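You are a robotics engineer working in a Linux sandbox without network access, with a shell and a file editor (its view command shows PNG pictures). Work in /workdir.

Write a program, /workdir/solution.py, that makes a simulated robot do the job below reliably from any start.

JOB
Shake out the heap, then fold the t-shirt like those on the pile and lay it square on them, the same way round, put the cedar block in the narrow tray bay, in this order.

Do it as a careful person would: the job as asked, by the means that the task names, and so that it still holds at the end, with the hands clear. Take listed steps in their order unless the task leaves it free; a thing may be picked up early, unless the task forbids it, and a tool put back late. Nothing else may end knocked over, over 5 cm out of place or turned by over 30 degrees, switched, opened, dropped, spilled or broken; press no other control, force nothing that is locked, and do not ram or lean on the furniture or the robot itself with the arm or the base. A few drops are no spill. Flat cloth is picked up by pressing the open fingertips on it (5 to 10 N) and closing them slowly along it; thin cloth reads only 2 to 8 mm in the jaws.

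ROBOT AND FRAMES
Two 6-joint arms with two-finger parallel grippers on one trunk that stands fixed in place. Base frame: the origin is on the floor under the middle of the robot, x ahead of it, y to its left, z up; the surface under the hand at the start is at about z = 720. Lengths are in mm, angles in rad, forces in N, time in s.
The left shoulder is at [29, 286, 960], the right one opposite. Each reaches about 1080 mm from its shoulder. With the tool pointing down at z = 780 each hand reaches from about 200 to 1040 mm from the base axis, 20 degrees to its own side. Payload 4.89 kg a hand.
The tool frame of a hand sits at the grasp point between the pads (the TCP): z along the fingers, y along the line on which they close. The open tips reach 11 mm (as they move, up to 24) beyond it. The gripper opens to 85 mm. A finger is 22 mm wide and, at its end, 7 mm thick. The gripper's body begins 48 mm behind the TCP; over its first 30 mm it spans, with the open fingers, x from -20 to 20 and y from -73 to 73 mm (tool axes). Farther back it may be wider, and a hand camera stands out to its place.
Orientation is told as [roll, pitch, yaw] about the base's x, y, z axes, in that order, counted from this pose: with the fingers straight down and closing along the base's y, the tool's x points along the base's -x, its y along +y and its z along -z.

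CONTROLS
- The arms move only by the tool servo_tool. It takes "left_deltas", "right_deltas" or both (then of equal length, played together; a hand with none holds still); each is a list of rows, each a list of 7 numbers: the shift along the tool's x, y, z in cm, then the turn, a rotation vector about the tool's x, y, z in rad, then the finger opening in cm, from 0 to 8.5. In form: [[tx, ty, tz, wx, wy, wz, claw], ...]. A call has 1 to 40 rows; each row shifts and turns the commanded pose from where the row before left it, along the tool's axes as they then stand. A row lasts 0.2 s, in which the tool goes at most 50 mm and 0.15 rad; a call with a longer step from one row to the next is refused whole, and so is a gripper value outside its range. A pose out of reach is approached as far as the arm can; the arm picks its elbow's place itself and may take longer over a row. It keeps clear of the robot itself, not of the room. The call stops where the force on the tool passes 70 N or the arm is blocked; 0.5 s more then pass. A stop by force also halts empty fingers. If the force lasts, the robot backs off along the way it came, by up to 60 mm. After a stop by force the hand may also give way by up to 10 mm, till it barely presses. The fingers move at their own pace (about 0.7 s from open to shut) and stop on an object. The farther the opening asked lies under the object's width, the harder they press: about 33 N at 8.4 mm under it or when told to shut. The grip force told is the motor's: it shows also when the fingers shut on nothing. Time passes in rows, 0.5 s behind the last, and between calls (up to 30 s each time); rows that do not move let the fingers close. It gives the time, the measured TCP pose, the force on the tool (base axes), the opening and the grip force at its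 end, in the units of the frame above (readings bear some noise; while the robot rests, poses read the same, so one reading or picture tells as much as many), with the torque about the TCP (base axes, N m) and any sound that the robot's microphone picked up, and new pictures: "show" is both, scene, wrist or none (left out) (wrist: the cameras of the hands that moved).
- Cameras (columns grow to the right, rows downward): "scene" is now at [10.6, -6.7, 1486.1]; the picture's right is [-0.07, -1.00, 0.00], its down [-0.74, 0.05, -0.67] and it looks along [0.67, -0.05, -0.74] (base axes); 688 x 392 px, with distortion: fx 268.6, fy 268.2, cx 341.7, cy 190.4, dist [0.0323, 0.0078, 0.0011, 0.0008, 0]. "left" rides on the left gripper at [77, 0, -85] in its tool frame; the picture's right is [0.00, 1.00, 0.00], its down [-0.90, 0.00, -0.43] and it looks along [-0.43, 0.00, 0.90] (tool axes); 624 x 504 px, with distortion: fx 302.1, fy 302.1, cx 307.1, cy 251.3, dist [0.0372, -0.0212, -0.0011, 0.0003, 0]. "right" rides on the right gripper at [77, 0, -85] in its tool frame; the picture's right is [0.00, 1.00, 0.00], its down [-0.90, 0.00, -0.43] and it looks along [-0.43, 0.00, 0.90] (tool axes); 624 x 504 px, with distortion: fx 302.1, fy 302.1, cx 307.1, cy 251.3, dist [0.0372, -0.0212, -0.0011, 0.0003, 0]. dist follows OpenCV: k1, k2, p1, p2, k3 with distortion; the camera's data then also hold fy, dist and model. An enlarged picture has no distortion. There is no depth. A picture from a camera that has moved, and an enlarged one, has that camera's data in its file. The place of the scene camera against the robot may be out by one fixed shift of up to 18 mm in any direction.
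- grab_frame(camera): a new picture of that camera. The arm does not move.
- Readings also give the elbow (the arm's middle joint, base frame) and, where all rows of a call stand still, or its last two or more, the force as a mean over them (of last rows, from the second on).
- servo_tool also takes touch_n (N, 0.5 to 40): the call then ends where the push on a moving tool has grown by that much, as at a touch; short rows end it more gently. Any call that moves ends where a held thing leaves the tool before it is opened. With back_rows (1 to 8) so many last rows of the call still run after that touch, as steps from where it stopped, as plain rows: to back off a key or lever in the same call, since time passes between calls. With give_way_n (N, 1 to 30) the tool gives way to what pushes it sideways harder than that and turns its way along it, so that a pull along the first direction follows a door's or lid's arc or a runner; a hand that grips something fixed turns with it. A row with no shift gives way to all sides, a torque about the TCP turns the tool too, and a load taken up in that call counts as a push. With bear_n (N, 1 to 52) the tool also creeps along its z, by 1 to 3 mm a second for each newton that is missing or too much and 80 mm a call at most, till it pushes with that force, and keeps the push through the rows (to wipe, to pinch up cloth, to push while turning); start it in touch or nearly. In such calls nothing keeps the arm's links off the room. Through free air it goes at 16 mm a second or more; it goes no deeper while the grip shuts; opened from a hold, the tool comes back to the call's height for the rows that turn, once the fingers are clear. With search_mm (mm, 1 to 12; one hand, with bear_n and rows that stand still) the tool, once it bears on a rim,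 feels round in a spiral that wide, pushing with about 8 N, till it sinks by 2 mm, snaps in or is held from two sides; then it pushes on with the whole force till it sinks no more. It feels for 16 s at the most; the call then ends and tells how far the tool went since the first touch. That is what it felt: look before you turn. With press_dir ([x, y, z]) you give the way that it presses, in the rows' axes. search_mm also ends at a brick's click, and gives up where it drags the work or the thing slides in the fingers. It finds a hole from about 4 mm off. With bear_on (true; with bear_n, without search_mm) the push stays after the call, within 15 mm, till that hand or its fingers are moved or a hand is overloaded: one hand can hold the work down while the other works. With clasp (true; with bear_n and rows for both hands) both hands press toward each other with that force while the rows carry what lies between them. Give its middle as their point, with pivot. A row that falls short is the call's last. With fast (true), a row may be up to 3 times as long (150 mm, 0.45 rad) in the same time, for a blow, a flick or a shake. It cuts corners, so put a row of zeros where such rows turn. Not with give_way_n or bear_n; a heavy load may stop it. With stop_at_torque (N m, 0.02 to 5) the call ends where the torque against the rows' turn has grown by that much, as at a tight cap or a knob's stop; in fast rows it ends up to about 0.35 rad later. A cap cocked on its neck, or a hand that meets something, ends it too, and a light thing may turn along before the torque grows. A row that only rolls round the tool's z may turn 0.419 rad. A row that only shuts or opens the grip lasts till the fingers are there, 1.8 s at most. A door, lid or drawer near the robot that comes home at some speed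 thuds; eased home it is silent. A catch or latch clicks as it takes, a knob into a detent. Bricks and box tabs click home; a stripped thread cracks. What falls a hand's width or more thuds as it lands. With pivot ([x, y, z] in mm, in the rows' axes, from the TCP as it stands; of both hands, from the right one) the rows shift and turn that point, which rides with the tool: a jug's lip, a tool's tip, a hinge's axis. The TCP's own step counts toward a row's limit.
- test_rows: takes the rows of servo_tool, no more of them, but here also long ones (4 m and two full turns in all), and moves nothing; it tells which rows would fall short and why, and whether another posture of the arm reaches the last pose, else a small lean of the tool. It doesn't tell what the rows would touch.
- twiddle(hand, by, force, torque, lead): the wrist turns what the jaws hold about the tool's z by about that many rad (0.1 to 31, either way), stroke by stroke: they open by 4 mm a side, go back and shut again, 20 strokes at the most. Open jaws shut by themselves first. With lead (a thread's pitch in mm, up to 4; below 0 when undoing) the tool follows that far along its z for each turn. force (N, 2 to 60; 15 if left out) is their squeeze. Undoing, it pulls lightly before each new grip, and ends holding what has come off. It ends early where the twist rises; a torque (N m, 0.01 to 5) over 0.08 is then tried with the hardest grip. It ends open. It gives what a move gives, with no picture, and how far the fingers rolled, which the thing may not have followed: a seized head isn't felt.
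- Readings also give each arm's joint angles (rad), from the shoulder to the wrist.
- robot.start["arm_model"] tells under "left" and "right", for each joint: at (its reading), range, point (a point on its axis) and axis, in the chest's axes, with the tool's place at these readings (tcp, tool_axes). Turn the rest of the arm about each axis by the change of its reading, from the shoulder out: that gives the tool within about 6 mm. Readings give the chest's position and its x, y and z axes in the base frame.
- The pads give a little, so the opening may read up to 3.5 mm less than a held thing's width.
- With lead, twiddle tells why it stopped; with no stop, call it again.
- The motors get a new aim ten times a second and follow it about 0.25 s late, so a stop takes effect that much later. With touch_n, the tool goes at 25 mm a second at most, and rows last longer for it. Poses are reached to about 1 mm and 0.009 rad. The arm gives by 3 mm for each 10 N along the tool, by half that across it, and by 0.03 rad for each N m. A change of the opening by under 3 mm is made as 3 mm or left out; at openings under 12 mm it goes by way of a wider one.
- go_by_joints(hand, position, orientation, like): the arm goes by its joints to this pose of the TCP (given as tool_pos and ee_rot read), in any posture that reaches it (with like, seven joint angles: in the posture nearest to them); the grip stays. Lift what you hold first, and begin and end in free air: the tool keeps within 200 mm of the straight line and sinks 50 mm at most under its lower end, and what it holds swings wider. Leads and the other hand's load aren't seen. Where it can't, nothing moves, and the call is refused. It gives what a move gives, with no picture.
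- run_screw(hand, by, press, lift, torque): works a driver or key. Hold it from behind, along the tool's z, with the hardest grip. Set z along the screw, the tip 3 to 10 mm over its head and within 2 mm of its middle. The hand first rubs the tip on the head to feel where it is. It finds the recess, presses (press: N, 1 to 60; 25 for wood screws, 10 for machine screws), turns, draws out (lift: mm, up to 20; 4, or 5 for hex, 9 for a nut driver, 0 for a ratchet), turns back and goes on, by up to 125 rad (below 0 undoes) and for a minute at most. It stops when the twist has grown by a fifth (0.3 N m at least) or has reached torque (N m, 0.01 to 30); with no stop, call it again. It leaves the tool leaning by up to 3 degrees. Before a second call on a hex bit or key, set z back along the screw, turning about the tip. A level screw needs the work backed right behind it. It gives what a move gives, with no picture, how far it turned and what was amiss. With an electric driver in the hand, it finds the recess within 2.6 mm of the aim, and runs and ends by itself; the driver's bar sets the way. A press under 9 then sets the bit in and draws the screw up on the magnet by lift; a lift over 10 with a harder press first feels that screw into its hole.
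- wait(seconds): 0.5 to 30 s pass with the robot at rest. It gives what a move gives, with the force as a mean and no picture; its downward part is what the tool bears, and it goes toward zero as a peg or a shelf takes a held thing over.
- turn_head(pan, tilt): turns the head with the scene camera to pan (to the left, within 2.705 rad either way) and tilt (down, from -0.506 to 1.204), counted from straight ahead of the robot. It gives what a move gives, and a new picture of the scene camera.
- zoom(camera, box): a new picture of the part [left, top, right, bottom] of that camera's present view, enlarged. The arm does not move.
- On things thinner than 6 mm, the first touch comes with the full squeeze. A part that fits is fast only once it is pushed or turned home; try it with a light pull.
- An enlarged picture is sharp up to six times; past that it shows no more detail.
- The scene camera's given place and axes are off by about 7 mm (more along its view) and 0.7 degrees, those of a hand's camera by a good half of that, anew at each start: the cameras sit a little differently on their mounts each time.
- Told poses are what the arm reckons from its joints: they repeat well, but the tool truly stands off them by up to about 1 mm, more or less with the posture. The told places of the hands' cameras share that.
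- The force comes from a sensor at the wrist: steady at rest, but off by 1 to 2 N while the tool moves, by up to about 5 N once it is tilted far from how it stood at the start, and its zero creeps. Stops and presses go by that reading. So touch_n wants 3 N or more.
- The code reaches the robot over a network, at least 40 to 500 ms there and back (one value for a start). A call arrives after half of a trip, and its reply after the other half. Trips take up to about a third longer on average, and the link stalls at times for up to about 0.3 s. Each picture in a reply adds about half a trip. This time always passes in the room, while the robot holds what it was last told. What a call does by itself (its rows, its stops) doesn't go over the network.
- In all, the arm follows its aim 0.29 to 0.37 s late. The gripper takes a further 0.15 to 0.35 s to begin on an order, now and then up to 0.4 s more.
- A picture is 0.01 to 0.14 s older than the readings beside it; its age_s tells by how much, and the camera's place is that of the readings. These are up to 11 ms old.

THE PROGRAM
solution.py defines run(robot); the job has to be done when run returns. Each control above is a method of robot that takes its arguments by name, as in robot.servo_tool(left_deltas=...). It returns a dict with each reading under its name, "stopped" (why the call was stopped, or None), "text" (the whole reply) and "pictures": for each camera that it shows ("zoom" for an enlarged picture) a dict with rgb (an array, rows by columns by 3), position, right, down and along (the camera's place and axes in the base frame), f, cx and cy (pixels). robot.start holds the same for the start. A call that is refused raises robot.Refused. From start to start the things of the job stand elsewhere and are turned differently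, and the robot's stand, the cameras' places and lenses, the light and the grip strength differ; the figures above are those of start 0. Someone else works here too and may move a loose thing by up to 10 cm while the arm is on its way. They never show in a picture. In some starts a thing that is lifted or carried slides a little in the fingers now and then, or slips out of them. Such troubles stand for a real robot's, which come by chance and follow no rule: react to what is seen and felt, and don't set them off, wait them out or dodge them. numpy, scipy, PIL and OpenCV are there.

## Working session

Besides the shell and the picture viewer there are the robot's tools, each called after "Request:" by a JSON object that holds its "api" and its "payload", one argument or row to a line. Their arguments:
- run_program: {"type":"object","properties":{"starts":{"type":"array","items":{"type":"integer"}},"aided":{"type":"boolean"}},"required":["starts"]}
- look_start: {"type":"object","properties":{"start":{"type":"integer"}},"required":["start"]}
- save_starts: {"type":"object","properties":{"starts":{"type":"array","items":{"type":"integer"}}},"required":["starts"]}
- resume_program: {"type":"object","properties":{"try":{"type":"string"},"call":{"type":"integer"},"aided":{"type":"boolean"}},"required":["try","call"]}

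Start 0 reads:
time: 0.0
left_tool_pos: [533.0, 174.0, 1057.5]
left_ee_rot: [0.0, 0.0, 0.0]
left_ft_force: [0.0, 0.0, 0.0]
left_moment: [0.0, 0.0, 0.0]
left_opening: 85.2
left_finger_force: 0.1
left_joint angles: [0.225, 0.079, 0.0, 1.709, 1.787, 1.571, 0.227]
left_elbow: [91.0, 406.1, 1383.9]
right_tool_pos: [535.0, -167.2, 1087.4]
right_ee_rot: [0.0, 0.0, 0.0]
right_ft_force: [0.0, 0.0, 0.0]
right_moment: [0.0, 0.0, 0.0]
right_opening: 85.2
right_finger_force: 0.0
right_joint angles: [0.237, 0.077, 0.0, 1.632, 1.71, 1.571, 0.237]
right_elbow: [90.0, -405.0, 1384.0]
chest position: [-0.2, -0.0, 960.0]
chest axes: [[1.0, 0.0, 0.0], [0.0, 1.0, 0.0], [0.0, 0.0, 1.0]]
head pan, tilt: [-0.068, 0.831]
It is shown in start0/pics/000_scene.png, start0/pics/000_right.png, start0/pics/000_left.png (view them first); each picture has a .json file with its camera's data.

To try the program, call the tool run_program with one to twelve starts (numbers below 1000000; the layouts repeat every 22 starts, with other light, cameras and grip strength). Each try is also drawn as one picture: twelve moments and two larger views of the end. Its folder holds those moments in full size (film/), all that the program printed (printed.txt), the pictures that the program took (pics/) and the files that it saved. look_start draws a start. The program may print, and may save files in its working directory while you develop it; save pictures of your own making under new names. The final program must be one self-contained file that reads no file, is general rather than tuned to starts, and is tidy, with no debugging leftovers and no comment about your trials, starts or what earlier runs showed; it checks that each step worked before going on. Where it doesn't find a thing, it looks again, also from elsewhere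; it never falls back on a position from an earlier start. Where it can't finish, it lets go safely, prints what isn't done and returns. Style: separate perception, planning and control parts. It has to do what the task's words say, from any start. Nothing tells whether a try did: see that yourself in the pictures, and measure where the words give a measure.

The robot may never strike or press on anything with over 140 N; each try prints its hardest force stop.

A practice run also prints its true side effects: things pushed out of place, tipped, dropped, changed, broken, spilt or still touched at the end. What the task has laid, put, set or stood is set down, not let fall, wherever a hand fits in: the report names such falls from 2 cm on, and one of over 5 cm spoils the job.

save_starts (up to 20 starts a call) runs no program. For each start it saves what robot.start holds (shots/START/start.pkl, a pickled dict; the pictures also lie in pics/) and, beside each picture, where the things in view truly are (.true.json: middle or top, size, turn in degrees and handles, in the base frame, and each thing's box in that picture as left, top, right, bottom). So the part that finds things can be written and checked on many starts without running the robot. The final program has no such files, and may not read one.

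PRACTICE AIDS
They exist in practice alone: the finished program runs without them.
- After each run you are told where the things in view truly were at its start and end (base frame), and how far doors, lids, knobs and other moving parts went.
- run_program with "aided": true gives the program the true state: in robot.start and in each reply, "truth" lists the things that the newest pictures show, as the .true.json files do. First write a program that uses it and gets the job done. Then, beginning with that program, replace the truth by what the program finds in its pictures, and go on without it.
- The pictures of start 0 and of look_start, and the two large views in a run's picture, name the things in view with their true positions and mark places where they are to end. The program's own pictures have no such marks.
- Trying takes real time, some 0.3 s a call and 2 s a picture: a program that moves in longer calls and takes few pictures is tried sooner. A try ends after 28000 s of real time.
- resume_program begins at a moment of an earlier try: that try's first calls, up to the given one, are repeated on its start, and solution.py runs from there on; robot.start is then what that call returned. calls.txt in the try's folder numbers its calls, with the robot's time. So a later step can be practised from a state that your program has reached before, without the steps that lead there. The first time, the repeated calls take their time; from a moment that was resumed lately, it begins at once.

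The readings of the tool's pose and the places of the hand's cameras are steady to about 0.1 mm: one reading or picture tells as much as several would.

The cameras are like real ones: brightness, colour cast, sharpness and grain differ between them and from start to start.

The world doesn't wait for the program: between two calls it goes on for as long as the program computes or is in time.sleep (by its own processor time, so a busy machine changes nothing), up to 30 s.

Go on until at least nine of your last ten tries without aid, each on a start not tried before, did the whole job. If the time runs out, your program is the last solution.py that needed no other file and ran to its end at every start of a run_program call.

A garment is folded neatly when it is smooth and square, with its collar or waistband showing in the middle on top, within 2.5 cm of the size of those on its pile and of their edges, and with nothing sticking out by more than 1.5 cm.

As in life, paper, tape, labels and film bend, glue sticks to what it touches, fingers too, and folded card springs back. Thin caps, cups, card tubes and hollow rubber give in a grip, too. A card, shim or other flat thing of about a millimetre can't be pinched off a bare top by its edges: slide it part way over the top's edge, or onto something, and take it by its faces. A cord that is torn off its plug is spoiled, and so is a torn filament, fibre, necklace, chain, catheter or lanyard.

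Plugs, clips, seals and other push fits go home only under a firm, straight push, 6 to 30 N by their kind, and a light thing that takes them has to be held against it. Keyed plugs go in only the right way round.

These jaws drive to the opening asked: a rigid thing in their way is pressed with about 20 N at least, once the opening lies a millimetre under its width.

```bash
cd /workdir; ls -laR . | head -50; nproc; free -g; python3 -c "import numpy, scipy, cv2, PIL; print(numpy.__version__, scipy.__version__, cv2.__version__, PIL.__version__)"; python3 --version
```

```text
.:
total 16
drwxr-xr-x  4 agent agent 4096 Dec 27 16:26 .
drwxr-xr-x 22 root  root  4096 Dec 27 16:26 ..
drwxr-xr-x  2 agent agent 4096 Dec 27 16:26 pics
drwxr-xr-x  3 agent agent 4096 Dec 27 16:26 start0

./pics:
total 8
drwxr-xr-x 2 agent agent 4096 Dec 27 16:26 .
drwxr-xr-x 4 agent agent 4096 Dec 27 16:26 ..

./start0:
total 12
drwxr-xr-x 3 agent agent 4096 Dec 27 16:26 .
drwxr-xr-x 4 agent agent 4096 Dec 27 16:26 ..
drwxr-xr-x 2 agent agent 4096 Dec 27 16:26 pics

./start0/pics:
total 1180
drwxr-xr-x 2 agent agent   4096 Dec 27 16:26 .
drwxr-xr-x 3 agent agent   4096 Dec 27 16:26 ..
-rw-r--r-- 1 agent agent    274 Jan  1  1970 000_left.json
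-rw-r--r-- 1 agent agent 431537 Jan  1  1970 000_left.png
-rw-r--r-- 1 agent agent    275 Jan  1  1970 000_right.json
-rw-r--r-- 1 agent agent 421823 Jan  1  1970 000_right.png
-rw-r--r-- 1 agent agent    272 Jan  1  1970 000_scene.json
-rw-r--r-- 1 agent agent 328877 Jan  1  1970 000_scene.png
2
               total        used        free      shared  buff/cache   available
Mem:               3           0           3           0           0           3
Swap:              0           0           0
2.3.5 1.16.1 4.12.0 12.3.0
Python 3.13.15
```

View /workdir/start0/pics/000_scene.png

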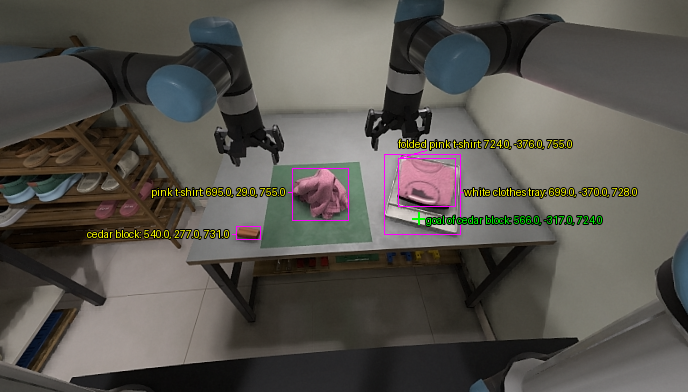

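View /workdir/start0/pics/000_right.png

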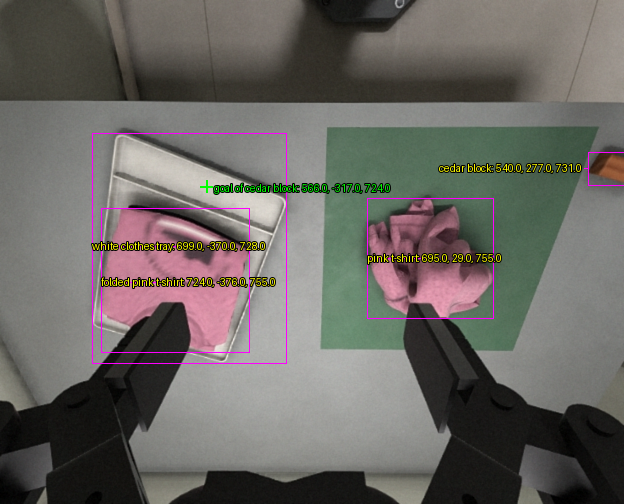

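View /workdir/start0/pics/000_left.png

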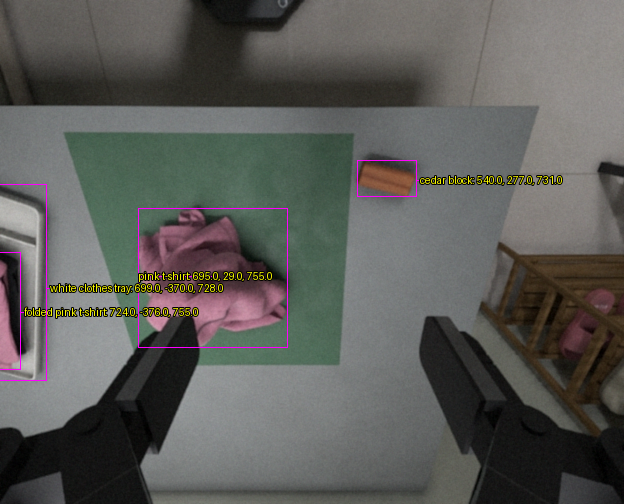

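Request:
{"api": "save_starts", "payload": {
  "starts": [0,1,2,3,4,5,6,7,8,9,10,11,12,13,14,15,16,17,18,19]
}}

```text
shots/0: start.pkl, pics/000_scene.true.json, pics/000_right.true.json, pics/000_left.true.json
shots/1: start.pkl, pics/000_scene.true.json, pics/000_right.true.json, pics/000_left.true.json
shots/2: start.pkl, pics/000_scene.true.json, pics/000_right.true.json, pics/000_left.true.json
shots/3: start.pkl, pics/000_scene.true.json, pics/000_right.true.json, pics/000_left.true.json
shots/4: start.pkl, pics/000_scene.true.json, pics/000_right.true.json, pics/000_left.true.json
shots/5: start.pkl, pics/000_scene.true.json, pics/000_right.true.json, pics/000_left.true.json
shots/6: start.pkl, pics/000_scene.true.json, pics/000_right.true.json, pics/000_left.true.json
shots/7: start.pkl, pics/000_scene.true.json, pics/000_right.true.json, pics/000_left.true.json
shots/8: start.pkl, pics/000_scene.true.json, pics/000_right.true.json, pics/000_left.true.json
shots/9: start.pkl, pics/000_scene.true.json, pics/000_right.true.json, pics/000_left.true.json
shots/10: start.pkl, pics/000_scene.true.json, pics/000_right.true.json, pics/000_left.true.json
shots/11: start.pkl, pics/000_scene.true.json, pics/000_right.true.json, pics/000_left.true.json
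shots/12: start.pkl, pics/000_scene.true.json, pics/000_right.true.json, pics/000_left.true.json
shots/13: start.pkl, pics/000_scene.true.json, pics/000_right.true.json, pics/000_left.true.json
shots/14: start.pkl, pics/000_scene.true.json, pics/000_right.true.json, pics/000_left.true.json
shots/15: start.pkl, pics/000_scene.true.json, pics/000_right.true.json, pics/000_left.true.json
shots/16: start.pkl, pics/000_scene.true.json, pics/000_right.true.json, pics/000_left.true.json
shots/17: start.pkl, pics/000_scene.true.json, pics/000_right.true.json, pics/000_left.true.json
shots/18: start.pkl, pics/000_scene.true.json, pics/000_right.true.json, pics/000_left.true.json
shots/19: start.pkl, pics/000_scene.true.json, pics/000_right.true.json, pics/000_left.true.json
```

```bash
cd /workdir; cat start0/pics/*.json
```

```text
{"position": [455.8, 174.8, 1142.0], "right": [-0.0006, 1.0, -0.0008], "down": [0.9023, 0.0008, 0.4311], "along": [0.4311, -0.0005, -0.9023], "f": 302.1, "cx": 307.1, "cy": 251.3, "fy": 302.1, "dist": [0.0372, -0.0212, -0.0011, 0.0003, 0], "model": "radial", "age_s": 0.029}{"position": [459.0, -166.2, 1172.0], "right": [-0.0003, 1.0, -0.0005], "down": [0.9025, 0.0005, 0.4309], "along": [0.4309, -0.0004, -0.9025], "f": 302.1, "cx": 307.1, "cy": 251.3, "fy": 302.1, "dist": [0.0372, -0.0212, -0.0011, 0.0003, 0], "model": "radial", "age_s": 0.027}{"position": [10.6, -6.7, 1486.1], "right": [-0.0688, -0.9976, 0.0], "down": [-0.7364, 0.0508, -0.6747], "along": [0.6731, -0.0464, -0.7381], "f": 268.6, "cx": 341.7, "cy": 190.4, "fy": 268.2, "dist": [0.0323, 0.0078, 0.0011, 0.0008, 0], "model": "radial", "age_s": 0.051}
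```

```bash
cd /workdir; ls shots/0 shots/0/pics; cat shots/0/pics/000_scene.true.json; echo; python3 -c "
import pickle
d=pickle.load(open('shots/0/start.pkl','rb'))
for k,v in d.items():
    if k!='pictures': print(k, ':', v)
print({k:{a:(b if a!='rgb' else b.shape) for a,b in v.items()} for k,v in d['pictures'].items()})
"
```

```text
shots/0:
pics
start.pkl

shots/0/pics:
000_left.json
000_left.png
000_left.true.json
000_right.json
000_right.png
000_right.true.json
000_scene.json
000_scene.png
000_scene.true.json
{"time_s": 0.0, "things": [{"name": "pink t-shirt", "centre": [695.0, 29.0, 755.0], "corners": [[763.0, 138.0, 724.0], [595.0, 57.0, 726.0], [629.0, -69.0, 730.0], [780.0, -9.0, 730.0]], "top_z": 847.0, "own_corners": [[700.0, 110.0, 722.0], [718.0, 34.0, 721.0], [597.0, 12.0, 721.0], [768.0, 90.0, 723.0]], "lies_open": 0.17, "neck": [642.0, -62.0, 721.0], "box": [292, 168, 348, 220]}, {"name": "cedar block", "centre": [540.0, 277.0, 731.0], "size": [70.0, 30.0, 22.0], "yaw": -103.0, "tilt": 0, "foot_top_z": [720.0, 742.0], "box": [236, 226, 260, 239]}, {"name": "narrow tray bay", "top": [566.0, -317.0, 724.0], "size": [230.0, 54.0], "yaw": -112.0}, {"name": "folded pink t-shirt", "centre": [724.0, -376.0, 755.0], "size": [215.0, 244.0, 21.0], "yaw": -111.0, "tilt": 0, "foot_top_z": [745.0, 765.0], "box": [398, 158, 455, 206]}, {"name": "white clothes tray", "centre": [699.0, -370.0, 728.0], "size": [245.0, 350.0, 16.0], "yaw": -112.0, "tilt": 0, "foot_top_z": [720.0, 736.0], "box": [384, 154, 460, 234]}]}
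stopped : None
text : time: 0.0
left_tool_pos: [533.0, 174.0, 1057.5]
left_ee_rot: [0.0, 0.0, 0.0]
left_ft_force: [0.0, 0.0, 0.0]
left_moment: [0.0, 0.0, 0.0]
left_opening: 85.2
left_finger_force: 0.1
left_joint angles: [0.225, 0.079, 0.0, 1.709, 1.787, 1.571, 0.227]
left_elbow: [91.0, 406.1, 1383.9]
right_tool_pos: [535.0, -167.2, 1087.4]
right_ee_rot: [0.0, 0.0, 0.0]
right_ft_force: [0.0, 0.0, 0.0]
right_moment: [0.0, 0.0, 0.0]
right_opening: 85.2
right_finger_force: 0.0
right_joint angles: [0.237, 0.077, 0.0, 1.632, 1.71, 1.571, 0.237]
right_elbow: [90.0, -405.0, 1384.0]
chest position: [-0.2, -0.0, 960.0]
chest axes: [[1.0, 0.0, 0.0], [0.0, 1.0, 0.0], [0.0, 0.0, 1.0]]
head pan, tilt: [-0.068, 0.831]
time : 0.0
left_tool_pos : [533.0, 174.0, 1057.5]
left_ee_rot : [0.0, 0.0, 0.0]
left_ft_force : [0.0, 0.0, 0.0]
left_moment : [0.0, 0.0, 0.0]
left_opening : 85.2
left_finger_force : 0.1
left_joint angles : [0.225, 0.079, 0.0, 1.709, 1.787, 1.571, 0.227]
left_elbow : [91.0, 406.1, 1383.9]
right_tool_pos : [535.0, -167.2, 1087.4]
right_ee_rot : [0.0, 0.0, 0.0]
right_ft_force : [0.0, 0.0, 0.0]
right_moment : [0.0, 0.0, 0.0]
right_opening : 85.2
right_finger_force : 0.0
right_joint angles : [0.237, 0.077, 0.0, 1.632, 1.71, 1.571, 0.237]
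right_elbow : [90.0, -405.0, 1384.0]
chest position : [-0.2, -0.0, 960.0]
chest axes : [[1.0, 0.0, 0.0], [0.0, 1.0, 0.0], [0.0, 0.0, 1.0]]
head pan, tilt : [-0.068, 0.831]
arm_model : {'left': {'at': [0.22567, 0.07767, 0.0, 1.70955, 1.78774, 1.57062, 0.22619], 'range': [[-2.96706, 2.96706], [-1.65806, 1.95477], [0.0, 0.0], [0.03491, 2.86234], [-1.15192, 4.76475], [-2.96706, 2.96706], [-3.05433, 3.05433]], 'point': [[60.0, 420.0, 0.0], [29.1, 285.5, 0.0], [29.1, 285.5, 0.0], [90.6, 405.8, 423.7], [463.8, 320.1, 339.5], [435.3, 196.3, 339.5], [532.8, 173.9, 239.6]], 'axis': [[0.0, 0.0, -1.0], [0.2238, 0.9746, 0.0], [0.0, 0.0, 0.0], [0.2238, 0.9746, 0.0], [-0.2238, -0.9746, 0.0], [0.9746, -0.2238, 0.0004], [-0.0004, 0.0003, 1.0]], 'slides': [False, False, False, False, False, False, False], 'tcp': [532.9, 173.9, 97.5], 'tool_axes': [[-1.0, -0.0004, -0.0004], [-0.0004, 1.0, -0.0003], [0.0004, -0.0003, -1.0]]}, 'right': {'at': [0.23736, 0.07749, 0.0, 1.63241, 1.71007, 1.5708, 0.23736], 'range': [[-2.96706, 2.96706], [-1.65806, 1.95477], [0.0, 0.0], [0.03491, 2.86234], [-1.15192, 4.76475], [-2.96706, 2.96706], [-3.05433, 3.05433]], 'point': [[60.0, -420.0, 0.0], [27.5, -285.9, 0.0], [27.5, -285.9, 0.0], [90.3, -405.5, 423.7], [467.6, -314.2, 369.4], [437.8, -190.7, 369.4], [535.0, -167.2, 269.4]], 'axis': [[0.0, 0.0, 1.0], [-0.2352, 0.972, 0.0], [0.0, 0.0, 0.0], [-0.2352, 0.972, 0.0], [0.2352, -0.972, 0.0], [-0.972, -0.2352, -0.0003], [0.0003, 0.0, -1.0]], 'slides': [False, False, False, False, False, False, False], 'tcp': [535.0, -167.2, 127.4], 'tool_axes': [[-1.0, -0.0001, -0.0003], [-0.0001, 1.0, 0.0], [0.0003, 0.0, -1.0]]}}
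{'scene': {'position': array([  10.6,   -6.7, 1486.1]), 'right': array([-0.0688, -0.9976,  0.    ]), 'down': array([-0.7364,  0.0508, -0.6747]), 'along': array([ 0.6731, -0.0464, -0.7381]), 'f': 268.6, 'cx': 341.7, 'cy': 190.4, 'fy': 268.2, 'dist': array([0.0323, 0.0078, 0.0011, 0.0008, 0.    ]), 'model': 'radial', 'age_s': 0.051, 'rgb': (392, 688, 3)}, 'right': {'position': array([ 459. , -166.2, 1172. ]), 'right': array([-3.e-04,  1.e+00, -5.e-04]), 'down': array([9.025e-01, 5.000e-04, 4.309e-01]), 'along': array([ 4.309e-01, -4.000e-04, -9.025e-01]), 'f': 302.1, 'cx': 307.1, 'cy': 251.3, 'fy': 302.1, 'dist': array([ 0.0372, -0.0212, -0.0011,  0.0003,  0.    ]), 'model': 'radial', 'age_s': 0.027, 'rgb': (504, 624, 3)}, 'left': {'position': array([ 455.8,  174.8, 1142. ]), 'right': array([-6.e-04,  1.e+00, -8.e-04]), 'down': array([9.023e-01, 8.000e-04, 4.311e-01]), 'along': array([ 4.311e-01, -5.000e-04, -9.023e-01]), 'f': 302.1, 'cx': 307.1, 'cy': 251.3, 'fy': 302.1, 'dist': array([ 0.0372, -0.0212, -0.0011,  0.0003,  0.    ]), 'model': 'radial', 'age_s': 0.029, 'rgb': (504, 624, 3)}}
```

Request:
{"api": "save_starts", "payload": {
  "starts": [20,21,22,23]
}}

```text
shots/20: start.pkl, pics/000_scene.true.json, pics/000_right.true.json, pics/000_left.true.json
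shots/21: start.pkl, pics/000_scene.true.json, pics/000_right.true.json, pics/000_left.true.json
shots/22: start.pkl, pics/000_scene.true.json, pics/000_right.true.json, pics/000_left.true.json
shots/23: start.pkl, pics/000_scene.true.json, pics/000_right.true.json, pics/000_left.true.json
```

```bash
cd /workdir; mkdir -p v tools; cat > tools/mont.py <<'E'
import sys, cv2, numpy as np
def mont(files, out, cols=3, scale=1.0, labels=None, crop=None):
    ims=[]
    for i,f in enumerate(files):
        im=cv2.imread(f) if isinstance(f,str) else f
        if crop: im=im[crop[1]:crop[3],crop[0]:crop[2]]
        im=cv2.resize(im,None,fx=scale,fy=scale,interpolation=cv2.INTER_AREA if scale<1 else cv2.INTER_CUBIC)
        l=labels[i] if labels else (f[-30:] if isinstance(f,str) else str(i))
        cv2.putText(im,l,(4,14),cv2.FONT_HERSHEY_SIMPLEX,0.45,(0,255,255),1)
        ims.append(im)
    h=max(i.shape[0] for i in ims); w=max(i.shape[1] for i in ims)
    rows=(len(ims)+cols-1)//cols
    M=np.zeros((rows*h,cols*w,3),np.uint8)
    for k,im in enumerate(ims):
        M[(k//cols)*h:(k//cols)*h+im.shape[0],(k%cols)*w:(k%cols)*w+im.shape[1]]=im
    cv2.imwrite(out,M)
if __name__=='__main__':
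    mont(sys.argv[4:],sys.argv[1],int(sys.argv[2]),float(sys.argv[3]))
E
python3 -c "
import sys; sys.path.insert(0,'tools')
from mont import mont
mont([f'shots/{i}/pics/000_scene.png' for i in range(12)],'v/a.png',4,1.15,crop=(140,60,580,310),labels=[str(i) for i in range(12)])
mont([f'shots/{i}/pics/000_scene.png' for i in range(12,24)],'v/b.png',4,1.15,crop=(140,60,580,310),labels=[str(i) for i in range(12,24)])
"
python3 -c "
import json,pickle
for i in range(24):
    d=json.load(open(f'shots/{i}/pics/000_scene.true.json'))
    s=pickle.load(open(f'shots/{i}/start.pkl','rb'))
    print(i,s['chest position'],s['left_tool_pos'],s['head pan, tilt'])
    for t in d['things']:
        print('    ',t['name'],{k:v for k,v in t.items() if k in('centre','top','size','yaw','foot_top_z','top_z','lies_open')})
" | sed "s/\.0//g; s/'//g"
```

```text
0 [-0.2, -0, 960] [533, 174, 1057.5] [-068, 0.831]
     pink t-shirt {centre: [695, 29, 755], top_z: 847, lies_open: 0.17}
     cedar block {centre: [540, 277, 731], size: [70, 30, 22], yaw: -103, foot_top_z: [720, 742]}
     narrow tray bay {top: [566, -317, 724], size: [230, 54], yaw: -112}
     folded pink t-shirt {centre: [724, -376, 755], size: [215, 244, 21], yaw: -111, foot_top_z: [745, 765]}
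     white clothes tray {centre: [699, -370, 728], size: [245, 350, 16], yaw: -112, foot_top_z: [720, 736]}
1 [0.1, -0.2, 960.1] [633.2, 175.4, 1052.9] [082, 0.871]
     pink t-shirt {centre: [718, 52, 755], top_z: 847, lies_open: 0.17}
     cedar block {centre: [428, 141, 731], size: [70, 30, 22], yaw: -16, foot_top_z: [720, 742]}
     narrow tray bay {top: [870, -337, 724], size: [230, 54], yaw: -50}
2 [0.2, -0.2, 959.9] [563.3, 252.2, 1063.6] [-047, 0.773]
     pink t-shirt {centre: [775, 147, 755], top_z: 848, lies_open: 0.17}
     cedar block {centre: [645, 402, 731], size: [70, 30, 22], yaw: -89, foot_top_z: [720, 742]}
     narrow tray bay {top: [649, -405, 724], size: [230, 54], yaw: -91}
     folded pink t-shirt {centre: [818, -404, 755], size: [215, 244, 21], yaw: -90, foot_top_z: [745, 765]}
     white clothes tray {centre: [793, -407, 728], size: [245, 350, 16], yaw: -91, foot_top_z: [720, 736]}
     folded black t-shirt {centre: [824, -408, 734], size: [215, 244, 21], yaw: -92, foot_top_z: [722, 746]}
3 [0.1, 0, 960.1] [682.7, 413, 1032.1] [-051, 0.794]
     pink t-shirt {centre: [795, 129, 755], top_z: 847, lies_open: 0.17}
     cedar block {centre: [642, 394, 731], size: [70, 30, 22], yaw: -75, foot_top_z: [720, 742]}
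     narrow tray bay {top: [681, -364, 724], size: [230, 54], yaw: -66}
     folded pink t-shirt {centre: [834, -292, 755], size: [215, 244, 21], yaw: -66, foot_top_z: [745, 765]}
     white clothes tray {centre: [812, -306, 728], size: [245, 350, 16], yaw: -66, foot_top_z: [720, 736]}
     folded black t-shirt {centre: [842, -293, 734], size: [215, 244, 21], yaw: -67, foot_top_z: [722, 746]}
4 [0.2, -0.2, 960.1] [616.9, 162.6, 1078.3] [-0.108, 0.89]
     pink t-shirt {centre: [656, 15, 755], top_z: 848, lies_open: 0.17}
     cedar block {centre: [392, 63, 731], size: [70, 30, 22], yaw: -57, foot_top_z: [720, 742]}
     narrow tray bay {top: [934, -423, 724], size: [230, 54], yaw: -56}
5 [-0, 0, 960.1] [528.6, 296.3, 1079.7] [-009, 0.874]
     pink t-shirt {centre: [645, 79, 755], top_z: 847, lies_open: 0.17}
     cedar block {centre: [503, 328, 731], size: [70, 30, 22], yaw: -110, foot_top_z: [720, 742]}
     narrow tray bay {top: [505, -324, 724], size: [230, 54], yaw: -112}
     folded pink t-shirt {centre: [663, -384, 755], size: [215, 244, 21], yaw: -112, foot_top_z: [745, 765]}
     white clothes tray {centre: [638, -378, 728], size: [245, 350, 16], yaw: -112, foot_top_z: [720, 736]}
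     folded black t-shirt {centre: [667, -390, 734], size: [215, 244, 21], yaw: -113, foot_top_z: [722, 746]}
6 [0.1, 0, 959.8] [610.5, 279.1, 1067.5] [-024, 0.881]
     pink t-shirt {centre: [683, 88, 755], top_z: 847, lies_open: 0.17}
     cedar block {centre: [422, 153, 731], size: [70, 30, 22], yaw: -31, foot_top_z: [720, 742]}
     narrow tray bay {top: [905, -363, 724], size: [230, 54], yaw: -40}
7 [0.1, -0.1, 960] [557.5, 55.4, 1066.3] [-0.216, 0.86]
     pink t-shirt {centre: [873, -202, 755], top_z: 847, lies_open: 0.17}
     cedar block {centre: [538, 309, 731], size: [70, 30, 22], yaw: -67, foot_top_z: [720, 742]}
     narrow tray bay {top: [537, -489, 724], size: [230, 54], yaw: -93}
     folded pink t-shirt {centre: [706, -494, 755], size: [215, 244, 21], yaw: -92, foot_top_z: [745, 765]}
     white clothes tray {centre: [681, -496, 728], size: [245, 350, 16], yaw: -93, foot_top_z: [720, 736]}
     folded black t-shirt {centre: [712, -501, 734], size: [215, 244, 21], yaw: -94, foot_top_z: [722, 746]}
8 [0.1, 0, 959.9] [537.3, 277.9, 1089.5] [-0.11, 0.813]
     pink t-shirt {centre: [745, 79, 755], top_z: 847, lies_open: 0.17}
     cedar block {centre: [616, 349, 731], size: [70, 30, 22], yaw: -87, foot_top_z: [720, 742]}
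     narrow tray bay {top: [586, -313, 724], size: [230, 54], yaw: -98}
     folded pink t-shirt {centre: [754, -332, 755], size: [215, 244, 21], yaw: -97, foot_top_z: [745, 765]}
     folded black t-shirt {centre: [759, -342, 734], size: [215, 244, 21], yaw: -98, foot_top_z: [722, 746]}
     white clothes tray {centre: [728, -332, 728], size: [245, 350, 16], yaw: -98, foot_top_z: [720, 736]}
9 [-0.2, -0, 959.9] [546.2, 257, 1007] [-0.127, 0.859]
     pink t-shirt {centre: [725, 97, 755], top_z: 848, lies_open: 0.17}
     cedar block {centre: [584, 314, 731], size: [70, 30, 22], yaw: -57, foot_top_z: [720, 742]}
     narrow tray bay {top: [608, -334, 724], size: [230, 54], yaw: -89}
     folded pink t-shirt {centre: [776, -329, 755], size: [215, 244, 21], yaw: -89, foot_top_z: [745, 765]}
     white clothes tray {centre: [751, -332, 728], size: [245, 350, 16], yaw: -89, foot_top_z: [720, 736]}
     folded black t-shirt {centre: [784, -332, 734], size: [215, 244, 21], yaw: -90, foot_top_z: [722, 746]}
10 [0, -0, 959.8] [553.4, 315.8, 1007.6] [-08, 0.812]
     pink t-shirt {centre: [725, 97, 755], top_z: 848, lies_open: 0.17}
     cedar block {centre: [579, 345, 731], size: [70, 30, 22], yaw: -55, foot_top_z: [720, 742]}
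     narrow tray bay {top: [604, -338, 724], size: [230, 54], yaw: -95}
     folded pink t-shirt {centre: [772, -350, 755], size: [215, 244, 21], yaw: -95, foot_top_z: [745, 765]}
     white clothes tray {centre: [747, -351, 728], size: [245, 350, 16], yaw: -95, foot_top_z: [720, 736]}
     folded black t-shirt {centre: [778, -358, 734], size: [215, 244, 21], yaw: -96, foot_top_z: [722, 746]}
11 [-0, -0.1, 959.9] [547.9, 119.5, 992.2] [-08, 0.897]
     pink t-shirt {centre: [656, 15, 755], top_z: 848, lies_open: 0.17}
     cedar block {centre: [401, 81, 731], size: [70, 30, 22], yaw: -53, foot_top_z: [720, 742]}
     narrow tray bay {top: [886, -391, 724], size: [230, 54], yaw: -40}
12 [0.1, 0.1, 960] [531.6, 177.7, 1028.5] [-0.11, 0.846]
     pink t-shirt {centre: [775, -114, 755], top_z: 847, lies_open: 0.17}
     cedar block {centre: [443, 393, 731], size: [70, 30, 22], yaw: -99, foot_top_z: [720, 742]}
     narrow tray bay {top: [443, -394, 724], size: [230, 54], yaw: -88}
     folded pink t-shirt {centre: [612, -383, 755], size: [215, 244, 21], yaw: -87, foot_top_z: [745, 765]}
     folded black t-shirt {centre: [622, -385, 734], size: [215, 244, 21], yaw: -88, foot_top_z: [722, 746]}
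     white clothes tray {centre: [587, -388, 728], size: [245, 350, 16], yaw: -88, foot_top_z: [720, 736]}
13 [0, 0, 960] [588.1, 156.9, 999.4] [-073, 0.876]
     pink t-shirt {centre: [683, 17, 755], top_z: 847, lies_open: 0.17}
     cedar block {centre: [441, 79, 731], size: [70, 30, 22], yaw: -33, foot_top_z: [720, 742]}
     narrow tray bay {top: [904, -387, 724], size: [230, 54], yaw: -59}
14 [-0.1, 0.1, 960.2] [642.1, 378.1, 1007.8] [-08, 0.819]
     pink t-shirt {centre: [745, 79, 755], top_z: 847, lies_open: 0.17}
     cedar block {centre: [601, 344, 731], size: [70, 30, 22], yaw: -99, foot_top_z: [720, 742]}
     narrow tray bay {top: [611, -368, 724], size: [230, 54], yaw: -97}
     folded pink t-shirt {centre: [779, -385, 755], size: [215, 244, 21], yaw: -96, foot_top_z: [745, 765]}
     white clothes tray {centre: [754, -385, 728], size: [245, 350, 16], yaw: -97, foot_top_z: [720, 736]}
     folded black t-shirt {centre: [785, -395, 734], size: [215, 244, 21], yaw: -98, foot_top_z: [722, 746]}
15 [-0.1, -0.1, 959.9] [591, 92.7, 1086.7] [-0.101, 0.864]
     pink t-shirt {centre: [718, -18, 755], top_z: 847, lies_open: 0.17}
     cedar block {centre: [456, 26, 731], size: [70, 30, 22], yaw: -81, foot_top_z: [720, 742]}
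     narrow tray bay {top: [971, -474, 724], size: [230, 54], yaw: -42}
16 [0.1, 0.1, 960] [685.2, 301.5, 1049.2] [007, 0.784]
     pink t-shirt {centre: [725, 97, 755], top_z: 848, lies_open: 0.17}
     cedar block {centre: [600, 364, 731], size: [70, 30, 22], yaw: -89, foot_top_z: [720, 742]}
     narrow tray bay {top: [617, -360, 724], size: [230, 54], yaw: -86}
     folded pink t-shirt {centre: [785, -345, 755], size: [215, 244, 21], yaw: -86, foot_top_z: [745, 765]}
     white clothes tray {centre: [760, -350, 728], size: [245, 350, 16], yaw: -86, foot_top_z: [720, 736]}
     folded black t-shirt {centre: [795, -345, 734], size: [215, 244, 21], yaw: -87, foot_top_z: [722, 746]}
17 [0, 0.1, 960.1] [555.1, 77.5, 1091] [-0.169, 0.838]
     pink t-shirt {centre: [793, -157, 755], top_z: 848, lies_open: 0.17}
     cedar block {centre: [501, 318, 731], size: [70, 30, 22], yaw: -75, foot_top_z: [720, 742]}
     narrow tray bay {top: [497, -442, 724], size: [230, 54], yaw: -91}
     folded pink t-shirt {centre: [666, -440, 755], size: [215, 244, 21], yaw: -90, foot_top_z: [745, 765]}
     folded black t-shirt {centre: [672, -444, 734], size: [215, 244, 21], yaw: -91, foot_top_z: [722, 746]}
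     white clothes tray {centre: [641, -443, 728], size: [245, 350, 16], yaw: -91, foot_top_z: [720, 736]}
18 [0, 0, 960.1] [690.7, 402.1, 1061.6] [-086, 0.822]
     pink t-shirt {centre: [795, 129, 755], top_z: 847, lies_open: 0.17}
     cedar block {centre: [622, 400, 731], size: [70, 30, 22], yaw: -106, foot_top_z: [720, 742]}
     narrow tray bay {top: [638, -345, 724], size: [230, 54], yaw: -76}
     folded pink t-shirt {centre: [801, -300, 755], size: [215, 244, 21], yaw: -75, foot_top_z: [745, 765]}
     white clothes tray {centre: [778, -310, 728], size: [245, 350, 16], yaw: -76, foot_top_z: [720, 736]}
     folded black t-shirt {centre: [811, -297, 734], size: [215, 244, 21], yaw: -77, foot_top_z: [722, 746]}
19 [-0.1, 0.1, 960] [623.9, 446.2, 1091.7] [052, 0.806]
     pink t-shirt {centre: [775, 147, 755], top_z: 848, lies_open: 0.17}
     cedar block {centre: [621, 396, 731], size: [70, 30, 22], yaw: -84, foot_top_z: [720, 742]}
     narrow tray bay {top: [615, -340, 724], size: [230, 54], yaw: -94}
     folded pink t-shirt {centre: [784, -347, 755], size: [215, 244, 21], yaw: -93, foot_top_z: [745, 765]}
     white clothes tray {centre: [758, -349, 728], size: [245, 350, 16], yaw: -94, foot_top_z: [720, 736]}
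     folded black t-shirt {centre: [790, -354, 734], size: [215, 244, 21], yaw: -94, foot_top_z: [722, 746]}
20 [-0.1, 0.1, 960.1] [546.2, 129.8, 1040.4] [-0.283, 0.878]
     pink t-shirt {centre: [842, -203, 755], top_z: 848, lies_open: 0.17}
     cedar block {centre: [521, 281, 731], size: [70, 30, 22], yaw: -106, foot_top_z: [720, 742]}
     narrow tray bay {top: [529, -479, 724], size: [230, 54], yaw: -100}
     folded pink t-shirt {centre: [696, -505, 755], size: [215, 244, 21], yaw: -100, foot_top_z: [745, 765]}
     white clothes tray {centre: [670, -504, 728], size: [245, 350, 16], yaw: -100, foot_top_z: [720, 736]}
     folded black t-shirt {centre: [701, -518, 734], size: [215, 244, 21], yaw: -101, foot_top_z: [722, 746]}
21 [-0, 0, 960.2] [555.1, -79.5, 1043.7] [-0.606, 0.846]
     pink t-shirt {centre: [592, -673, 755], top_z: 847, lies_open: 0.17}
     cedar block {centre: [731, -97, 731], size: [70, 30, 22], yaw: -117, foot_top_z: [720, 742]}
     narrow tray bay {top: [191, -672, 724], size: [230, 54], yaw: -141}
     folded pink t-shirt {centre: [301, -801, 755], size: [215, 244, 21], yaw: -140, foot_top_z: [745, 765]}
     folded black t-shirt {centre: [298, -812, 734], size: [215, 244, 21], yaw: -142, foot_top_z: [722, 746]}
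     white clothes tray {centre: [282, -784, 728], size: [245, 350, 16], yaw: -141, foot_top_z: [720, 736]}
22 [-0, -0.3, 960] [651.8, 212.4, 1057.6] [009, 0.848]
     pink t-shirt {centre: [695, 29, 755], top_z: 847, lies_open: 0.17}
     cedar block {centre: [540, 277, 731], size: [70, 30, 22], yaw: -103, foot_top_z: [720, 742]}
     narrow tray bay {top: [566, -317, 724], size: [230, 54], yaw: -112}
     folded pink t-shirt {centre: [724, -376, 755], size: [215, 244, 21], yaw: -111, foot_top_z: [745, 765]}
     white clothes tray {centre: [699, -370, 728], size: [245, 350, 16], yaw: -112, foot_top_z: [720, 736]}
     folded black t-shirt {centre: [729, -382, 734], size: [215, 244, 21], yaw: -112, foot_top_z: [722, 746]}
23 [0.1, -0, 960.3] [578.4, 251.1, 1095.4] [-065, 0.892]
     pink t-shirt {centre: [718, 52, 755], top_z: 847, lies_open: 0.17}
     cedar block {centre: [428, 141, 731], size: [70, 30, 22], yaw: -16, foot_top_z: [720, 742]}
     narrow tray bay {top: [870, -337, 724], size: [230, 54], yaw: -50}
```

View /workdir/v/a.png

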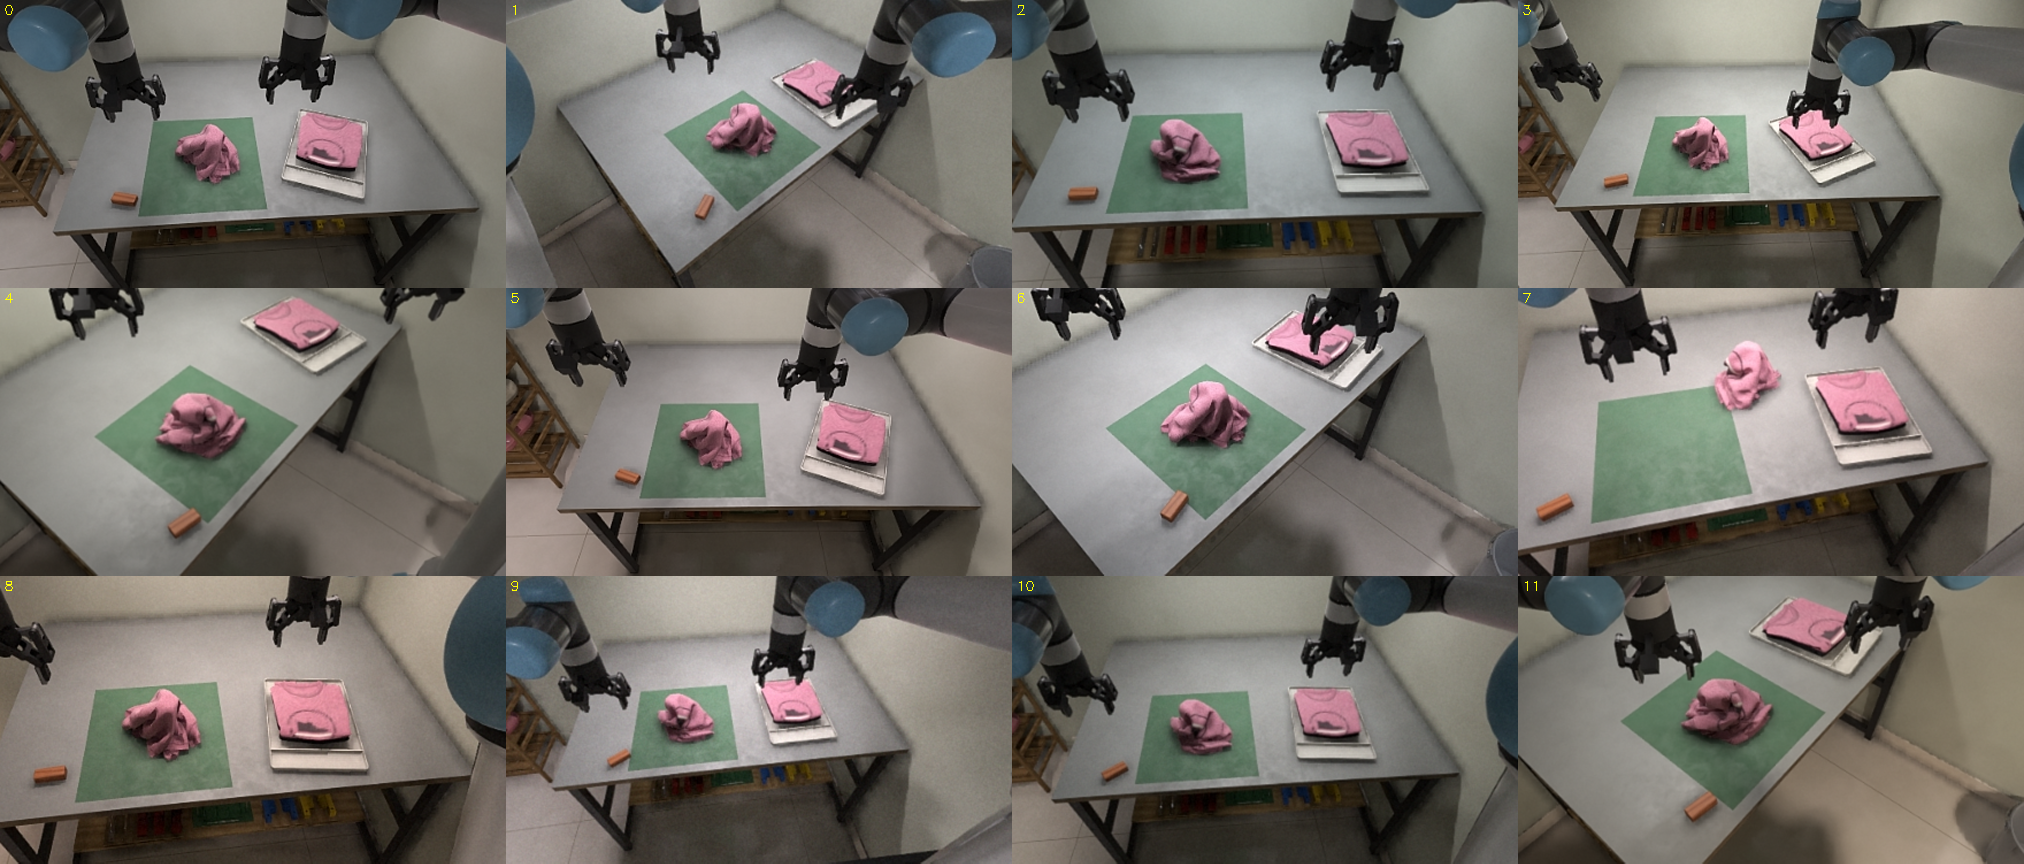

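View /workdir/v/b.png

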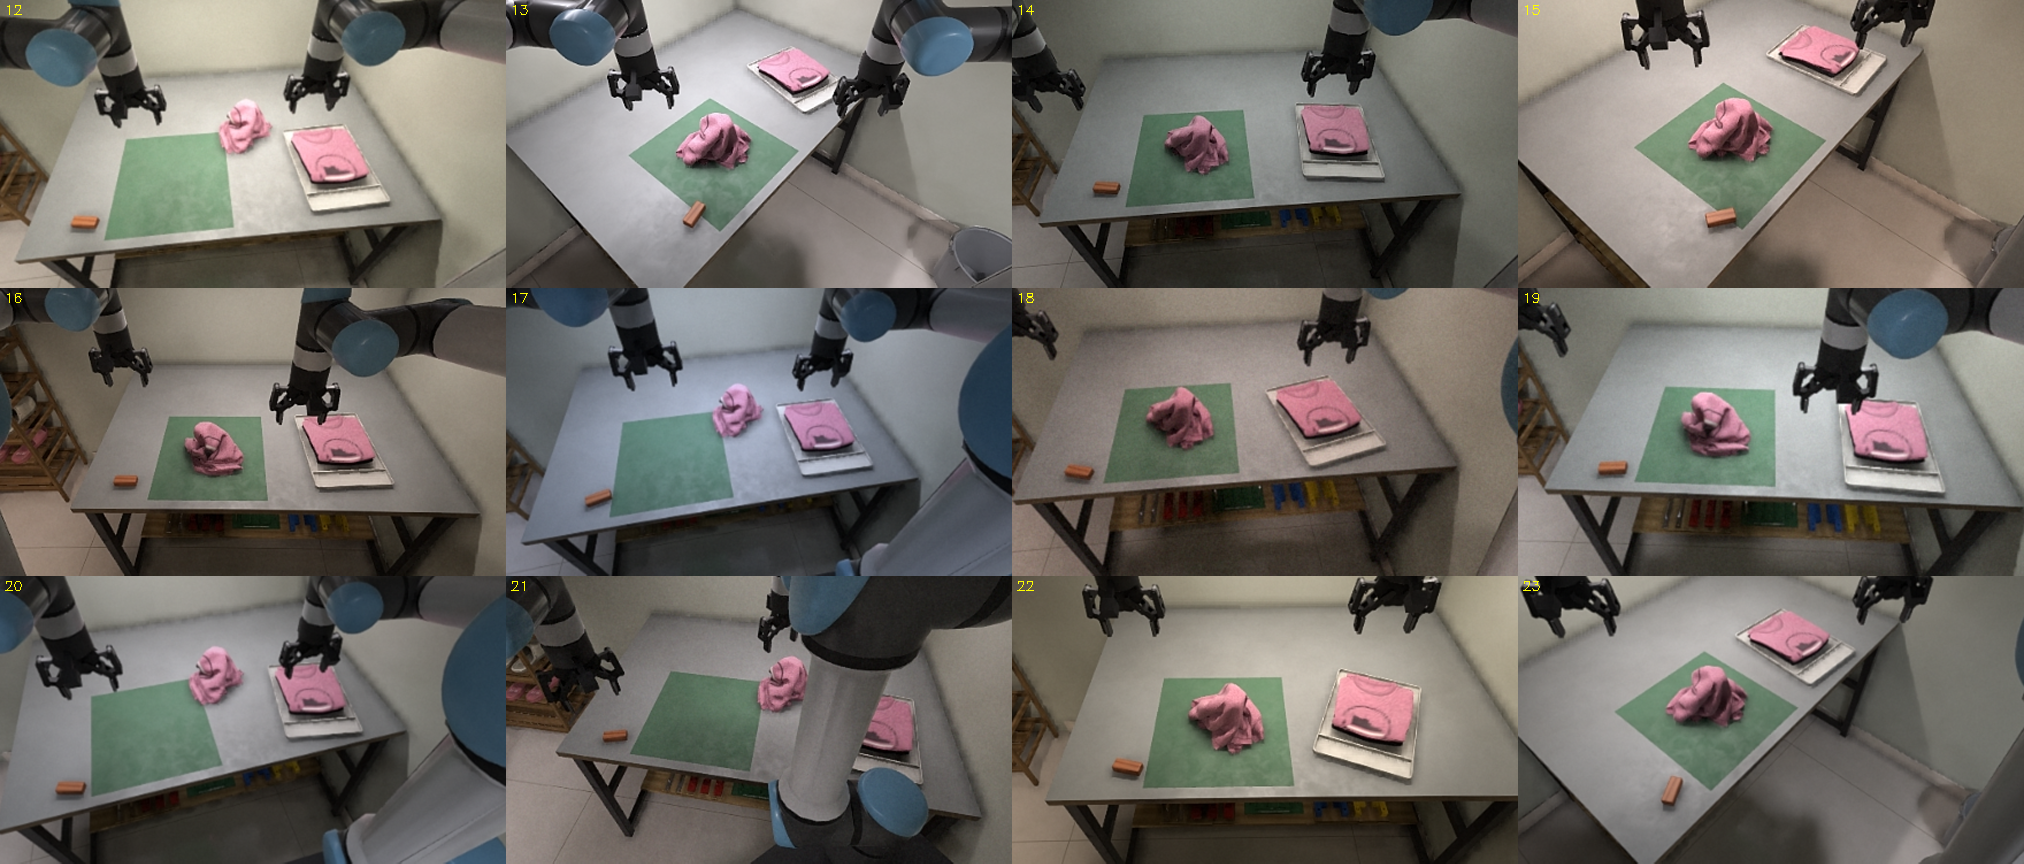

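```bash
cd /workdir; mkdir -p dev; cat > dev/lib0.py <<'E'
import numpy as np, cv2, time, pickle
from scipy.spatial.transform import Rotation as Rot
R0=np.diag([-1.,1.,-1.])
def rpy(r=0,p=0,y=0): return Rot.from_euler('xyz',[r,p,y]).as_matrix()@R0
class B:
    def __init__(s,robot):
        s.r=robot; s.last=robot.start; s.p={}; s.R={}; s.g={}
        s.t0=time.time()
        for h in('left','right'): s.sync(h); s.g[h]=8.5 if s.last[h+'_opening']>20 else 0.0
    def sync(s,h):
        s.p[h]=np.array(s.last[h+'_tool_pos'],float); s.R[h]=rpy(*s.last[h+'_ee_rot'])
    def rows(s,h,poses):
        out=[];p,R=s.p[h],s.R[h]
        for q,Q,g in poses:
            out.append([*(R.T@(q-p)/10),*Rot.from_matrix(R.T@Q).as_rotvec(),g]);p,R=q,Q
        return [[float(v) for v in r] for r in out]
    def play(s,paths,**kw):
        n=max(len(v) for v in paths.values())
        paths={h:v+[v[-1]]*(n-len(v)) for h,v in paths.items()}
        for i in range(0,n,40):
            a={h+'_deltas':s.rows(h,v[i:i+40]) for h,v in paths.items()}
            k=dict(kw)
            if i+40<n: k.pop('show',None)
            s.last=s.r.servo_tool(**a,**k)
            for h,v in paths.items():
                s.p[h],s.R[h],s.g[h]=v[i:i+40][-1]
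                if s.last['stopped'] or 'bear_n' in kw or np.linalg.norm(s.p[h]-s.last[h+'_tool_pos'])>8: s.sync(h)
            if s.last['stopped']: break
        s.log()
        return s.last
    def log(s,t=''):
        l=s.last
        print(t,'t',l['time'],'real %.0f'%(time.time()-s.t0),l['stopped'],*[(h[0],l[h+'_tool_pos'],l[h+'_ft_force'],l[h+'_opening'],l[h+'_finger_force']) for h in('left','right')])
    def line(s,h,p=None,R=None,g=None,n=None,step=45,start=None):
        p0,Ra=(s.p[h],s.R[h]) if start is None else start[:2]
        p=p0 if p is None else np.array(p,float); R=Ra if R is None else R; g=(s.g[h] if start is None else start[2]) if g is None else g
        w=Rot.from_matrix(Ra.T@R).as_rotvec()
        m=max(1,int(np.ceil(np.linalg.norm(p-p0)/step)),int(np.ceil(np.linalg.norm(w)/0.14)))
        n=max(n or 1,m)
        return [(p0+(p-p0)*k/n,Ra@Rot.from_rotvec(w*k/n).as_matrix(),g) for k in range(1,n+1)]
    def move(s,step=45,n=None,**kw):
        t={h:kw.pop(h) for h in('left','right') if h in kw}
        n=max(len(s.line(h,*v,step=step,n=n)) for h,v in t.items())
        return s.play({h:s.line(h,*v,n=n,step=step) for h,v in t.items()},**kw)
    def truth(s,name='pink t-shirt'):
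        for t in s.last.get('truth',[]):
            if t['name']==name: return t
E
cat dev/lib0.py > solution.py; cat >> solution.py <<'E'
def run(robot):
    b=B(robot)
    print(robot.start['truth'])
    robot.zoom(camera='scene',box=[370,140,480,245])
    robot.zoom(camera='scene',box=[270,140,380,245])
    b.move(right=([690,-370,1000],rpy(0,0.44,0)),left=([640,30,1100],rpy(0,0.44,0)),show='both')
    robot.zoom(camera='right',box=[180,120,440,380])
    t=b.truth()
    b.move(right=([600,-450,1100],rpy()),left=([695,29,900],rpy()))
    b.move(left=([695,29,760],),step=20,show='both')
    b.move(left=(None,None,0.0),n=6,show='both')
    print(b.last['text'])
    b.move(left=([695,29,1300],),show='both')
    print(b.last['text'])
    print(b.last['truth'])
    b.last=robot.turn_head(pan=0,tilt=0.55); b.log()
    print(b.last['text'])
E
```

```text
(no output)
```

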